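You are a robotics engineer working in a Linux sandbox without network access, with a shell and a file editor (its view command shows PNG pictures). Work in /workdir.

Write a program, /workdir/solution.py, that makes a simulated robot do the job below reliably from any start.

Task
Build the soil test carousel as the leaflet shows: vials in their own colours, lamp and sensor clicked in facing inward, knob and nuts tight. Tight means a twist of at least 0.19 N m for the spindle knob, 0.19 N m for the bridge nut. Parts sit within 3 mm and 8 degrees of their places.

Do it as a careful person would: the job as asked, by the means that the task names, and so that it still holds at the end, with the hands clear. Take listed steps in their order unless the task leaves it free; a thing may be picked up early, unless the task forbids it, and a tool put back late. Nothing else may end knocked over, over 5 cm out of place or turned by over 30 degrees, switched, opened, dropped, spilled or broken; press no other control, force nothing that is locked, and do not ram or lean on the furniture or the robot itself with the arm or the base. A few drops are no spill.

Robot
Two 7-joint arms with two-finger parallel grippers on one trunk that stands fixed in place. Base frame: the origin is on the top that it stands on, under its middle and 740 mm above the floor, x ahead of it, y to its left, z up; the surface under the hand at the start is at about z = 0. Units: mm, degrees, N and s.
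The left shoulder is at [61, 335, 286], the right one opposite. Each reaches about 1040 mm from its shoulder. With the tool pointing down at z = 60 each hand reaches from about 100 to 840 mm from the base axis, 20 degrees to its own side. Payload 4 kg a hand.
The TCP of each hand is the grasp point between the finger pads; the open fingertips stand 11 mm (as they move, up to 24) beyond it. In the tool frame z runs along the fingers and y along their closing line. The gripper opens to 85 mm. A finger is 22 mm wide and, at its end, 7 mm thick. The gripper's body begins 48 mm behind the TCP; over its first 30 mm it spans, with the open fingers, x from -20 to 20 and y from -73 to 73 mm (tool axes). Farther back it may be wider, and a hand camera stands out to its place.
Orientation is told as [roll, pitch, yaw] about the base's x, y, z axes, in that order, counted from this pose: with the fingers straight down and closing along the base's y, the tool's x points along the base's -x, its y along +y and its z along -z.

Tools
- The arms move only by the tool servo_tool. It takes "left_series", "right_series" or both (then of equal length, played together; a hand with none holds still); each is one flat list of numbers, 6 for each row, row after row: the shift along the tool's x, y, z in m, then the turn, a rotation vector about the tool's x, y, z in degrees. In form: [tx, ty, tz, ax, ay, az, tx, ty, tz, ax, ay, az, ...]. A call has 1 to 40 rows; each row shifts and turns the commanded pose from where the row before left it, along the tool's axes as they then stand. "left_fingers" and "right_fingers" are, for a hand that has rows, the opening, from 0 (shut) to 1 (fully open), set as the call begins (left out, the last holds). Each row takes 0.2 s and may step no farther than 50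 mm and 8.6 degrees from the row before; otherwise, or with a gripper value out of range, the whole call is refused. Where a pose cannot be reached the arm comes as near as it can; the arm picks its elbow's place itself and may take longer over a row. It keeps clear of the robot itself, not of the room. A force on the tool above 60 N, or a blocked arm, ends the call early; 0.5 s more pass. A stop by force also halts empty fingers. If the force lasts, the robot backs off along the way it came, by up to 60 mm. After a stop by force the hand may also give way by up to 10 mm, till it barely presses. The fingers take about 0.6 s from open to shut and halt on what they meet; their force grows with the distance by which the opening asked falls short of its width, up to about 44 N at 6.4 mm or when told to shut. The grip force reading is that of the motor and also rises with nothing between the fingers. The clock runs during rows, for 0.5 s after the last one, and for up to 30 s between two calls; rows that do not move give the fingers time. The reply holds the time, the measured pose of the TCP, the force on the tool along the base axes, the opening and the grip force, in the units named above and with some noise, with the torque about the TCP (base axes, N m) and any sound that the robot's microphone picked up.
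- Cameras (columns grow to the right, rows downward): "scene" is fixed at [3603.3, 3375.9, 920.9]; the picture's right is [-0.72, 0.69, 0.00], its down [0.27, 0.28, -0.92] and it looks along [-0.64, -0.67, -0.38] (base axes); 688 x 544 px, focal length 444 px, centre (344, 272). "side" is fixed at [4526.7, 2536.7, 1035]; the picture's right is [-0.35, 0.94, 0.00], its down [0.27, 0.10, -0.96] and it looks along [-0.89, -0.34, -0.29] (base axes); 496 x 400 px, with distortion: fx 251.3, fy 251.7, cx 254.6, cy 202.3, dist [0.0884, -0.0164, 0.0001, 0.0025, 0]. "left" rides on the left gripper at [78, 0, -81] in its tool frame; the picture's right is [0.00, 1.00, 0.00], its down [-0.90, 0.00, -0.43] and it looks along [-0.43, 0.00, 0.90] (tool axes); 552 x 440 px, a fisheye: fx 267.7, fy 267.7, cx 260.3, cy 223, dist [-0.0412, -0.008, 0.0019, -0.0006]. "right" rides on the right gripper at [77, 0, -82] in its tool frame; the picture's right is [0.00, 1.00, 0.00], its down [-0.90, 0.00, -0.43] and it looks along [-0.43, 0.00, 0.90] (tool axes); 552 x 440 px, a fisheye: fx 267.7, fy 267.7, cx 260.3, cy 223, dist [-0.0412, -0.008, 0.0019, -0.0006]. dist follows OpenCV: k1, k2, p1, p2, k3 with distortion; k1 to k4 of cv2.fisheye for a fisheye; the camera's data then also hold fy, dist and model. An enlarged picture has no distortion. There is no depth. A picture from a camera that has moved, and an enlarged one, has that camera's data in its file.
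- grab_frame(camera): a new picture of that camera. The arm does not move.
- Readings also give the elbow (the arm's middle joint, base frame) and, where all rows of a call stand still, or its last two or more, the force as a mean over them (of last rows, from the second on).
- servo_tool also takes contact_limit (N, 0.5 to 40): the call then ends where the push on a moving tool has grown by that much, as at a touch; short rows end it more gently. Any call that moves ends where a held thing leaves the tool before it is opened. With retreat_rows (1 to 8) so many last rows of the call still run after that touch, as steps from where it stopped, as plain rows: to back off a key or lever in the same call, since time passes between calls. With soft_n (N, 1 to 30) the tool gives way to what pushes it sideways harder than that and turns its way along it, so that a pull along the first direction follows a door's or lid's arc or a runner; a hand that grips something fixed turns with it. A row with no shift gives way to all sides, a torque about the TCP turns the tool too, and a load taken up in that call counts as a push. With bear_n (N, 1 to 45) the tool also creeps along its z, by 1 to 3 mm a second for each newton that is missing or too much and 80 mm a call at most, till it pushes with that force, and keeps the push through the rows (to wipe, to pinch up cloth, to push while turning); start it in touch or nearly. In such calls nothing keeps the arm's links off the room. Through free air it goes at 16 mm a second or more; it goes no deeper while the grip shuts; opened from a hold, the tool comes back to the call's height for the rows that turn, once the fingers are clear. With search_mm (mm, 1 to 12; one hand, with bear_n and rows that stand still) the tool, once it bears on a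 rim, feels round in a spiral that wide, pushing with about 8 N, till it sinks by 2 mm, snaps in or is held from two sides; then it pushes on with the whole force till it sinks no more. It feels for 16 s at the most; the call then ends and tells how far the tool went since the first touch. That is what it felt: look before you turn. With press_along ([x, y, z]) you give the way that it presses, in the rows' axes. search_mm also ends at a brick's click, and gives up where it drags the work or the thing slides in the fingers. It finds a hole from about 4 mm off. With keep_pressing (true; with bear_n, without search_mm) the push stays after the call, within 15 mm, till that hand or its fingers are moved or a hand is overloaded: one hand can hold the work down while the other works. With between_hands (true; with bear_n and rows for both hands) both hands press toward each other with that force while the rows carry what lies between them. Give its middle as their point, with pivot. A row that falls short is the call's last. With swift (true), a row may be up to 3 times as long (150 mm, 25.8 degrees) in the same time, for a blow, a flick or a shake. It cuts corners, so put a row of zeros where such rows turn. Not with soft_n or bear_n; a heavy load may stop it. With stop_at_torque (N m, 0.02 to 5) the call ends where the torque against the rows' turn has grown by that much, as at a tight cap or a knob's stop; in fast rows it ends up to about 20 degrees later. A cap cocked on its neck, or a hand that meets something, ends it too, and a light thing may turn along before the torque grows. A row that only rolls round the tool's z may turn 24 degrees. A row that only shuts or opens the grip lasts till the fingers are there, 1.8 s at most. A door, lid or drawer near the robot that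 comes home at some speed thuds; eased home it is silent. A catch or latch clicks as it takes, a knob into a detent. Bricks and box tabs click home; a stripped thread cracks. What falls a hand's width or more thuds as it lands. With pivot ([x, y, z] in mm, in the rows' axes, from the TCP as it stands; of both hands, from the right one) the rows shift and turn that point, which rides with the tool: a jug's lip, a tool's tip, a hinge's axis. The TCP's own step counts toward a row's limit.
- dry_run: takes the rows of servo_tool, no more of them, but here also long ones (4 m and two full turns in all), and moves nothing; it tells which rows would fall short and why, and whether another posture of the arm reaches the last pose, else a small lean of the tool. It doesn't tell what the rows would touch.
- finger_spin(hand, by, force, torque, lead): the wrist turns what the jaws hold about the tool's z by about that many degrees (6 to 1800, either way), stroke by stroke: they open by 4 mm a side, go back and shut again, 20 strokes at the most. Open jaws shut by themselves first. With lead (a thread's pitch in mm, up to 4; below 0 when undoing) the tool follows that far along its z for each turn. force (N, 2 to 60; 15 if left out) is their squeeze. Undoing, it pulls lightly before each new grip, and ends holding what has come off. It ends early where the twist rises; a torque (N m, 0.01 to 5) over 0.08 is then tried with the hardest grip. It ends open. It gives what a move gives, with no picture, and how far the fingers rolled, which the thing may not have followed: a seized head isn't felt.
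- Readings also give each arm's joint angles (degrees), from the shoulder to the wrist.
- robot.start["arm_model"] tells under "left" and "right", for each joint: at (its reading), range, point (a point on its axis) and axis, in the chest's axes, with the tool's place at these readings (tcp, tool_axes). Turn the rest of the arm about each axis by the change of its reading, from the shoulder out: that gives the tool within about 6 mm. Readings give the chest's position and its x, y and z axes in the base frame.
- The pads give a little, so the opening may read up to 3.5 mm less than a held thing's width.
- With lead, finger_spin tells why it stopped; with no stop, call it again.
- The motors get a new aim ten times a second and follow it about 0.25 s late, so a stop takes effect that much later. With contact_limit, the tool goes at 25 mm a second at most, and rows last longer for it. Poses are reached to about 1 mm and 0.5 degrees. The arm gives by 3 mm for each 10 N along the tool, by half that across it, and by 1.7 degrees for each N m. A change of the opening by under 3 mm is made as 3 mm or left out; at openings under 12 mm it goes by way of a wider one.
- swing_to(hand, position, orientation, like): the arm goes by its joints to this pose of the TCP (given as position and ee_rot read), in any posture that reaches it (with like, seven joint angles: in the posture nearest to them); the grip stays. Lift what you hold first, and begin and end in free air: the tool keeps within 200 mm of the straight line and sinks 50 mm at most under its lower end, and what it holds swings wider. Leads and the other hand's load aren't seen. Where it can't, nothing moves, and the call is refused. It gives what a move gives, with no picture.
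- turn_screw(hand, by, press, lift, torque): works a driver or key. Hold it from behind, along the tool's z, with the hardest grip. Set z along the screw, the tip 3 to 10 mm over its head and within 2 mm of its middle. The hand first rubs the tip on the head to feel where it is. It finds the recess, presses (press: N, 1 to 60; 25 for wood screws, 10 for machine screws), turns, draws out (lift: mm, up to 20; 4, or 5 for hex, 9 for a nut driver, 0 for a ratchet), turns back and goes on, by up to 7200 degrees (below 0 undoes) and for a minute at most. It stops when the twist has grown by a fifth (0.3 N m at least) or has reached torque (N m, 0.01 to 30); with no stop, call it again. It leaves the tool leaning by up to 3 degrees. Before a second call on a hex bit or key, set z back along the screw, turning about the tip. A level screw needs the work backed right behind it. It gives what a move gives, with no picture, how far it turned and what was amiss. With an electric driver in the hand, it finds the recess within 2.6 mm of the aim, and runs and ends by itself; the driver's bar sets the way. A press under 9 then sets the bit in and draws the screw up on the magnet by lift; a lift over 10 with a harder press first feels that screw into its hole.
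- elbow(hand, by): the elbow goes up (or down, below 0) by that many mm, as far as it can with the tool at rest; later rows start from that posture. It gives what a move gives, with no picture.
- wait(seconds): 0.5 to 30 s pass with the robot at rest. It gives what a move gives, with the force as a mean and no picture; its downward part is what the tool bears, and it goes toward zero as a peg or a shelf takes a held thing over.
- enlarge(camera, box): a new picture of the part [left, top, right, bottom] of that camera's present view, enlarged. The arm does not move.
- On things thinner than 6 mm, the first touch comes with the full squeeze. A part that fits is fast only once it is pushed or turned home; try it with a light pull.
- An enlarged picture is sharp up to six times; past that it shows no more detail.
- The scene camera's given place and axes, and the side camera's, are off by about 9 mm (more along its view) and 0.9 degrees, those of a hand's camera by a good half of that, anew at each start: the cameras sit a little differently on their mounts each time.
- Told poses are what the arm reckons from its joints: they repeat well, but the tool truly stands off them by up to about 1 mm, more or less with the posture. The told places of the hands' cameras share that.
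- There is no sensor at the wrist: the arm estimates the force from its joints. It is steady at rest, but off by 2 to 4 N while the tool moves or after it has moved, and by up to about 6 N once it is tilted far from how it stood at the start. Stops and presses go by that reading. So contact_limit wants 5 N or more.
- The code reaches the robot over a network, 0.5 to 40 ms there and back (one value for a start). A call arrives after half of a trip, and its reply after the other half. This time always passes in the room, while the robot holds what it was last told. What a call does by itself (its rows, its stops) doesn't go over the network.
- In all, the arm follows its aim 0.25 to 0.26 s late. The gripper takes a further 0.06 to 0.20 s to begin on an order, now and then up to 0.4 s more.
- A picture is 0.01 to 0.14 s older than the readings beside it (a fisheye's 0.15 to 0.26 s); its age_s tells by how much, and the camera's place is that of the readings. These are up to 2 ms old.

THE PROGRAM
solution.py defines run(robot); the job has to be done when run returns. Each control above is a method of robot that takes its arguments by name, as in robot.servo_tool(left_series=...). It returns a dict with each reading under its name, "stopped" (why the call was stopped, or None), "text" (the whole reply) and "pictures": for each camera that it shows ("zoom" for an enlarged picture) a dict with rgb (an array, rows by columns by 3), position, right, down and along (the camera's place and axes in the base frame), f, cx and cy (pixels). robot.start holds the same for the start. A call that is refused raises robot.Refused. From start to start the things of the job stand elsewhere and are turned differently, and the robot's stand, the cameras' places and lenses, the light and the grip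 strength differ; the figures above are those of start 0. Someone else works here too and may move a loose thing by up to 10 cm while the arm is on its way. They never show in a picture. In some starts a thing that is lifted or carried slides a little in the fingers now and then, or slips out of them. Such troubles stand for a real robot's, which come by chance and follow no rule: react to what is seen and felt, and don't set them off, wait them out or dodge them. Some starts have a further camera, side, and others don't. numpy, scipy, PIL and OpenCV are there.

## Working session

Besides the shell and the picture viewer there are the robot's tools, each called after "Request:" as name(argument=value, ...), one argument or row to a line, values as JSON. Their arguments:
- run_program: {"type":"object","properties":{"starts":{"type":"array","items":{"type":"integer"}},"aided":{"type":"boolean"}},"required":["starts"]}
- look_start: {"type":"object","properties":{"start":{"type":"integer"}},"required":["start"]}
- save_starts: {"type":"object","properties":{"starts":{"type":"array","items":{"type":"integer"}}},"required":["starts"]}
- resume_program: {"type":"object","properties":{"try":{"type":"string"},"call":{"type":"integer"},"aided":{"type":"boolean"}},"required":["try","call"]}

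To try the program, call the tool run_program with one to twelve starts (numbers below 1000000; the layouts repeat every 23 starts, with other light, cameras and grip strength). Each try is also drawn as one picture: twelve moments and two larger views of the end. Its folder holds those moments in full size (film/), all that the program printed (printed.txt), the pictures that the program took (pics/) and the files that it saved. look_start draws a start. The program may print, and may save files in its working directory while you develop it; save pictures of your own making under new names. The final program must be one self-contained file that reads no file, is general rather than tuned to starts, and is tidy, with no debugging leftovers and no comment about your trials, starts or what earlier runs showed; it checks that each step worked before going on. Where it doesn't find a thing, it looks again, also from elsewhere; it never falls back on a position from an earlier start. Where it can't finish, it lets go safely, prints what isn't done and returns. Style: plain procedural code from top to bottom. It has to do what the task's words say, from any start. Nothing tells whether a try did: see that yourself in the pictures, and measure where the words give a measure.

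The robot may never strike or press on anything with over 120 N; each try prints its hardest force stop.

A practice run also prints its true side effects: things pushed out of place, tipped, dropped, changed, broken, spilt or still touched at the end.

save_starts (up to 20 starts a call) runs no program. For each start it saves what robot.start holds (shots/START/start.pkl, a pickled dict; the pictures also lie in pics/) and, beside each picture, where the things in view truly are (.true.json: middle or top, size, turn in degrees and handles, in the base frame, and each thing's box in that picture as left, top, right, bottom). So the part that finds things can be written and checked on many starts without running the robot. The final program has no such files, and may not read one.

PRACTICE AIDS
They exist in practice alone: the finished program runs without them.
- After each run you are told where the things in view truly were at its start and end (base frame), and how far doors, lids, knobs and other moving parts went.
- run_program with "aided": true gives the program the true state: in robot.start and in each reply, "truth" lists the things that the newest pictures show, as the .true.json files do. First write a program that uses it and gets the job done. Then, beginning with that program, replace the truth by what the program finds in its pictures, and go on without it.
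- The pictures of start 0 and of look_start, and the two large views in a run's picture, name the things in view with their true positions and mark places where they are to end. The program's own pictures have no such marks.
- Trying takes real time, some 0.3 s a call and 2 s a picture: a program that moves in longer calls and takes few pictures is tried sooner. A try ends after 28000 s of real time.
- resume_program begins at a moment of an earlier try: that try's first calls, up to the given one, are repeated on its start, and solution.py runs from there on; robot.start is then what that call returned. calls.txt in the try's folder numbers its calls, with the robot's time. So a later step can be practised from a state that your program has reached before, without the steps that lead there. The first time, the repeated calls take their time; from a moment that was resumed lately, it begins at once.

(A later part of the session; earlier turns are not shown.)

View /workdir/pics/sheet_474.png

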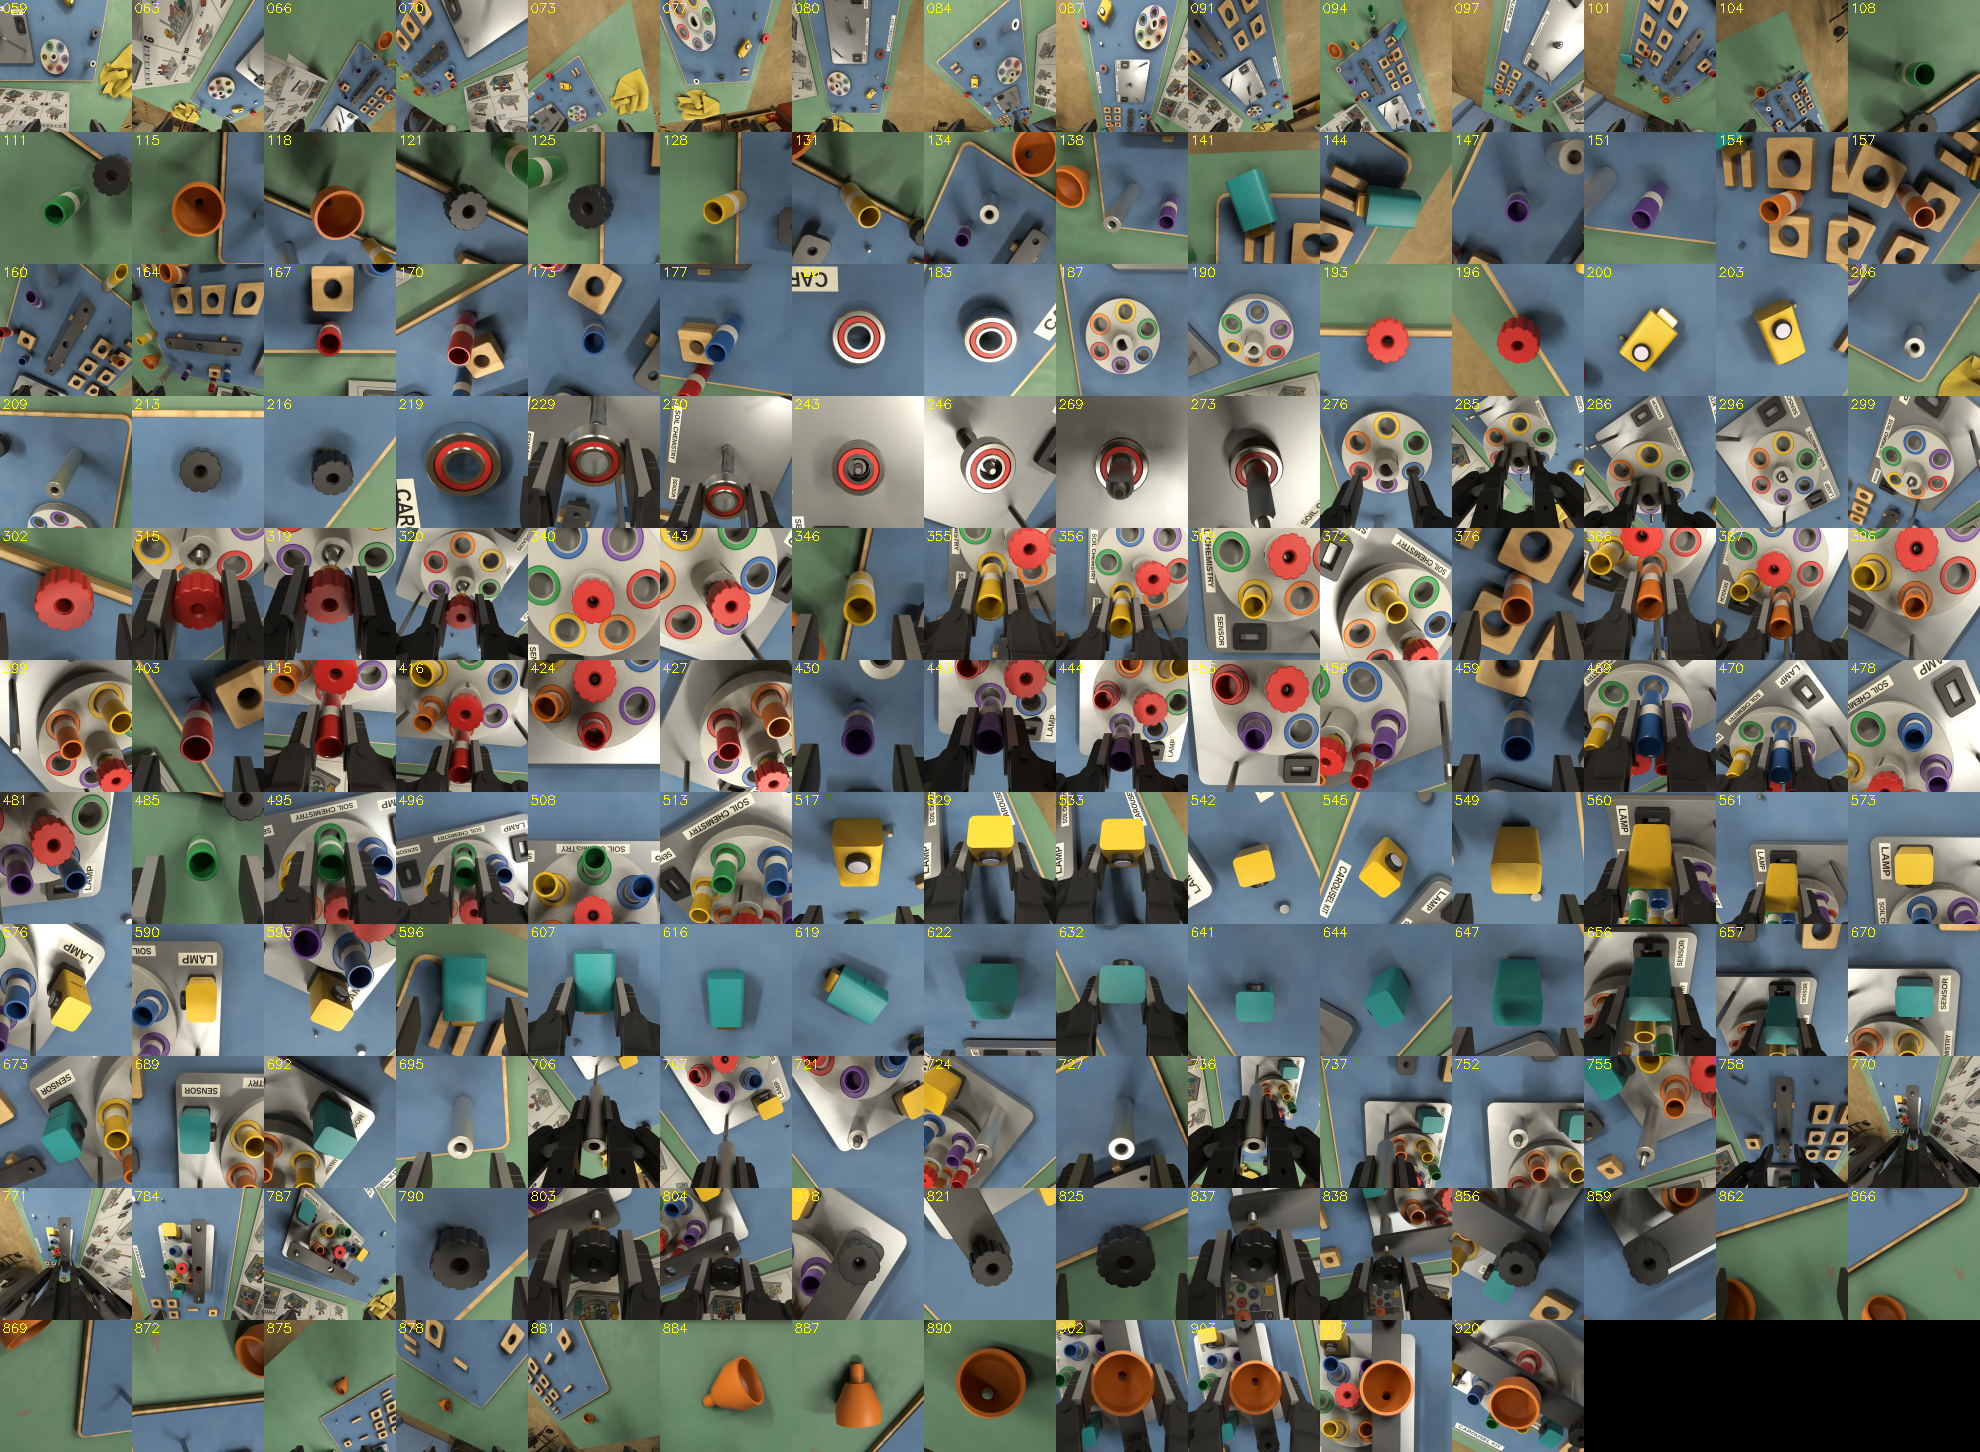

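View /workdir/pics/sheet_477.png

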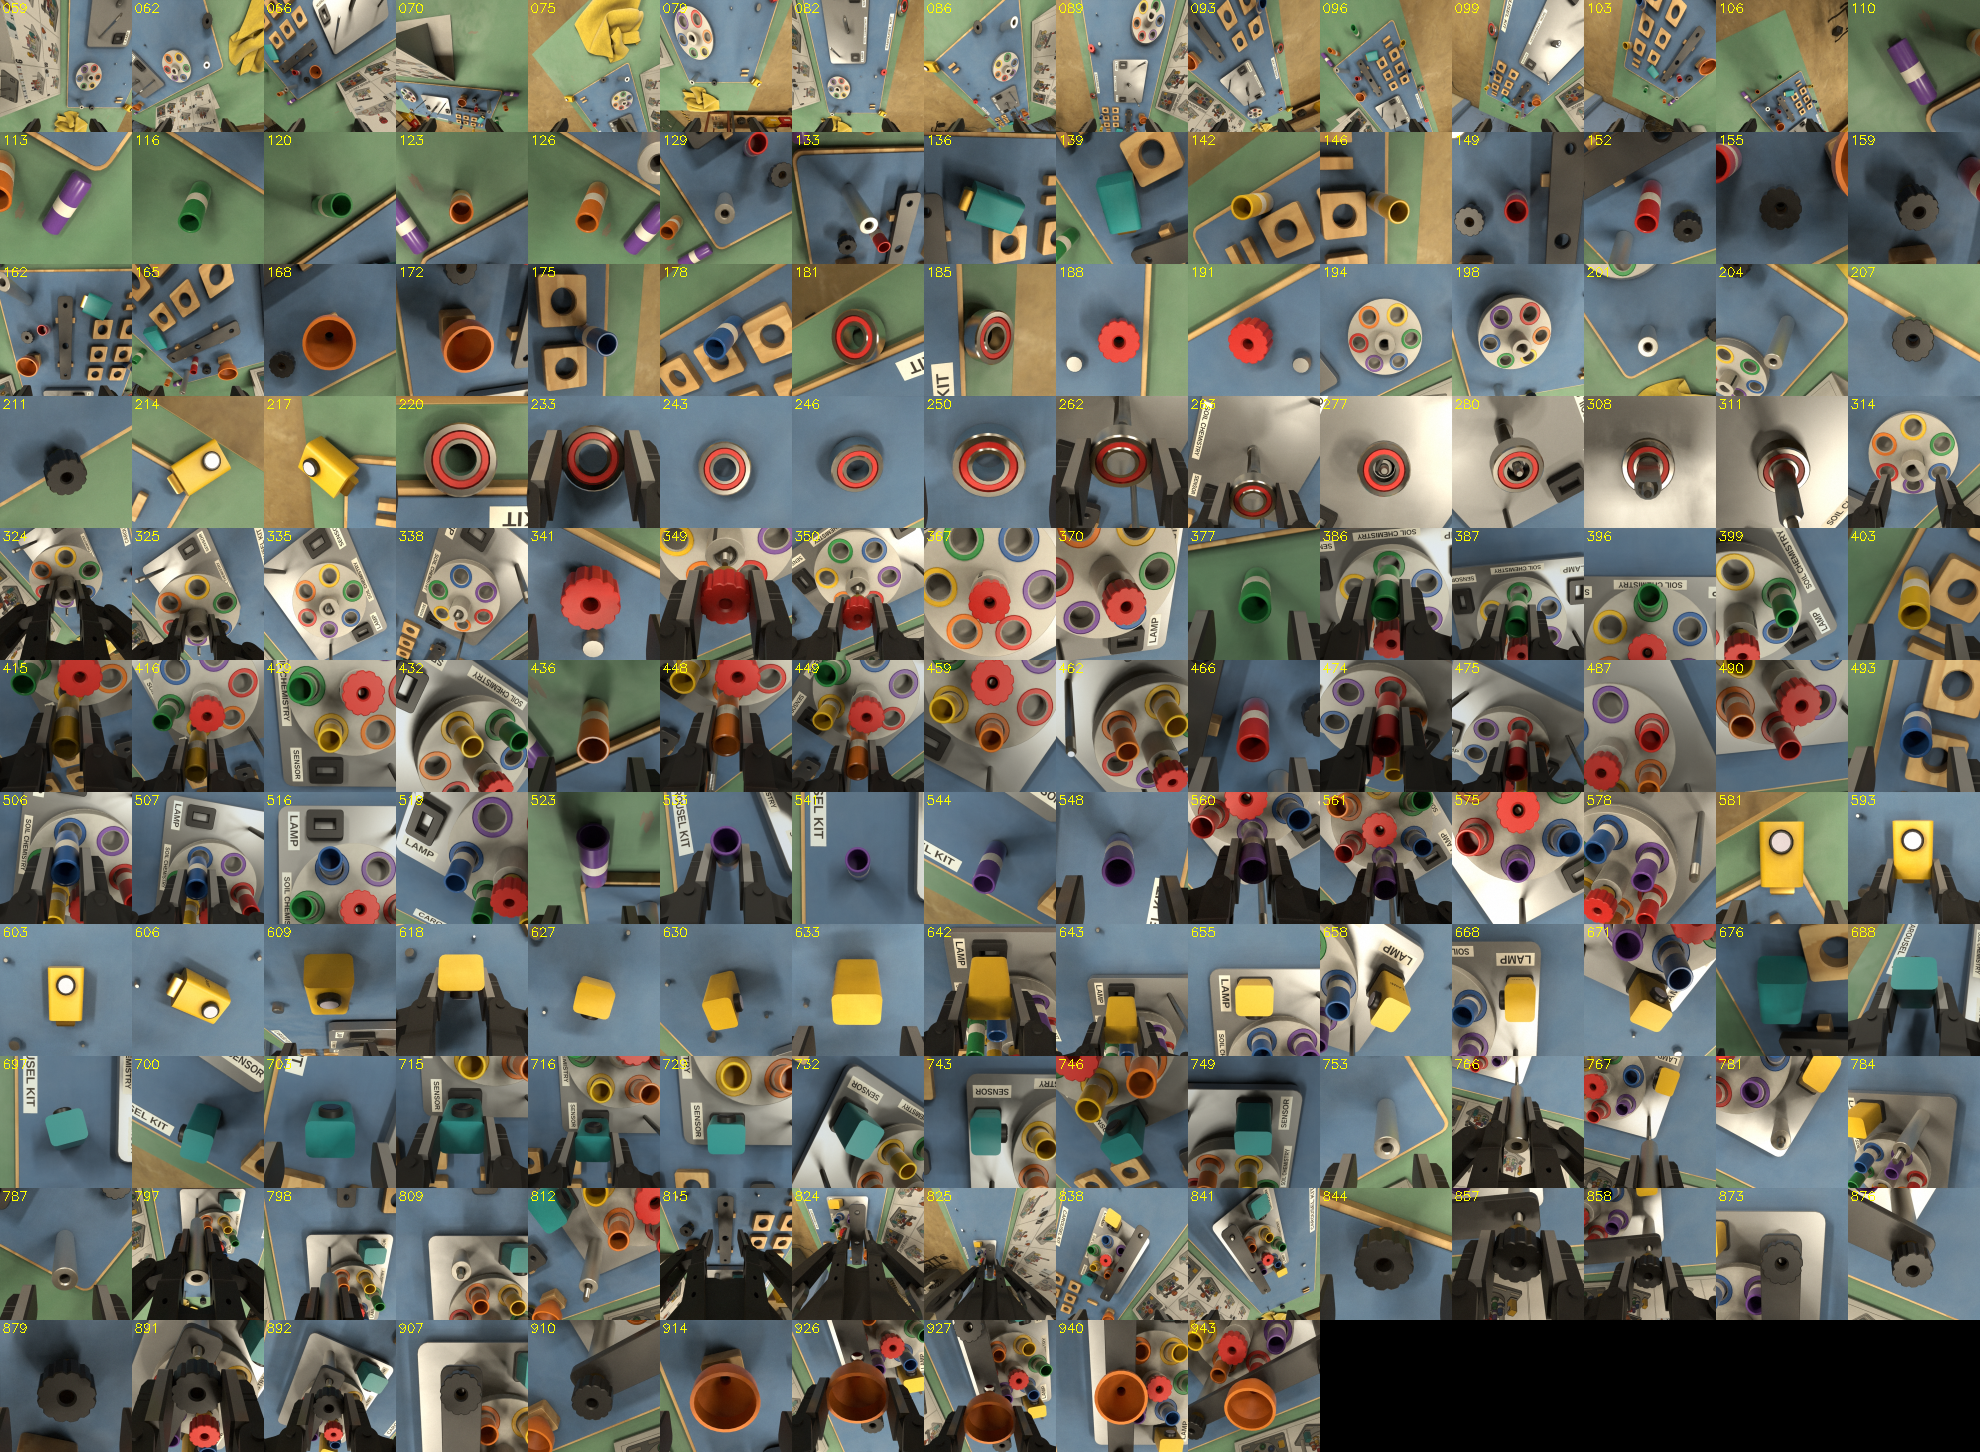

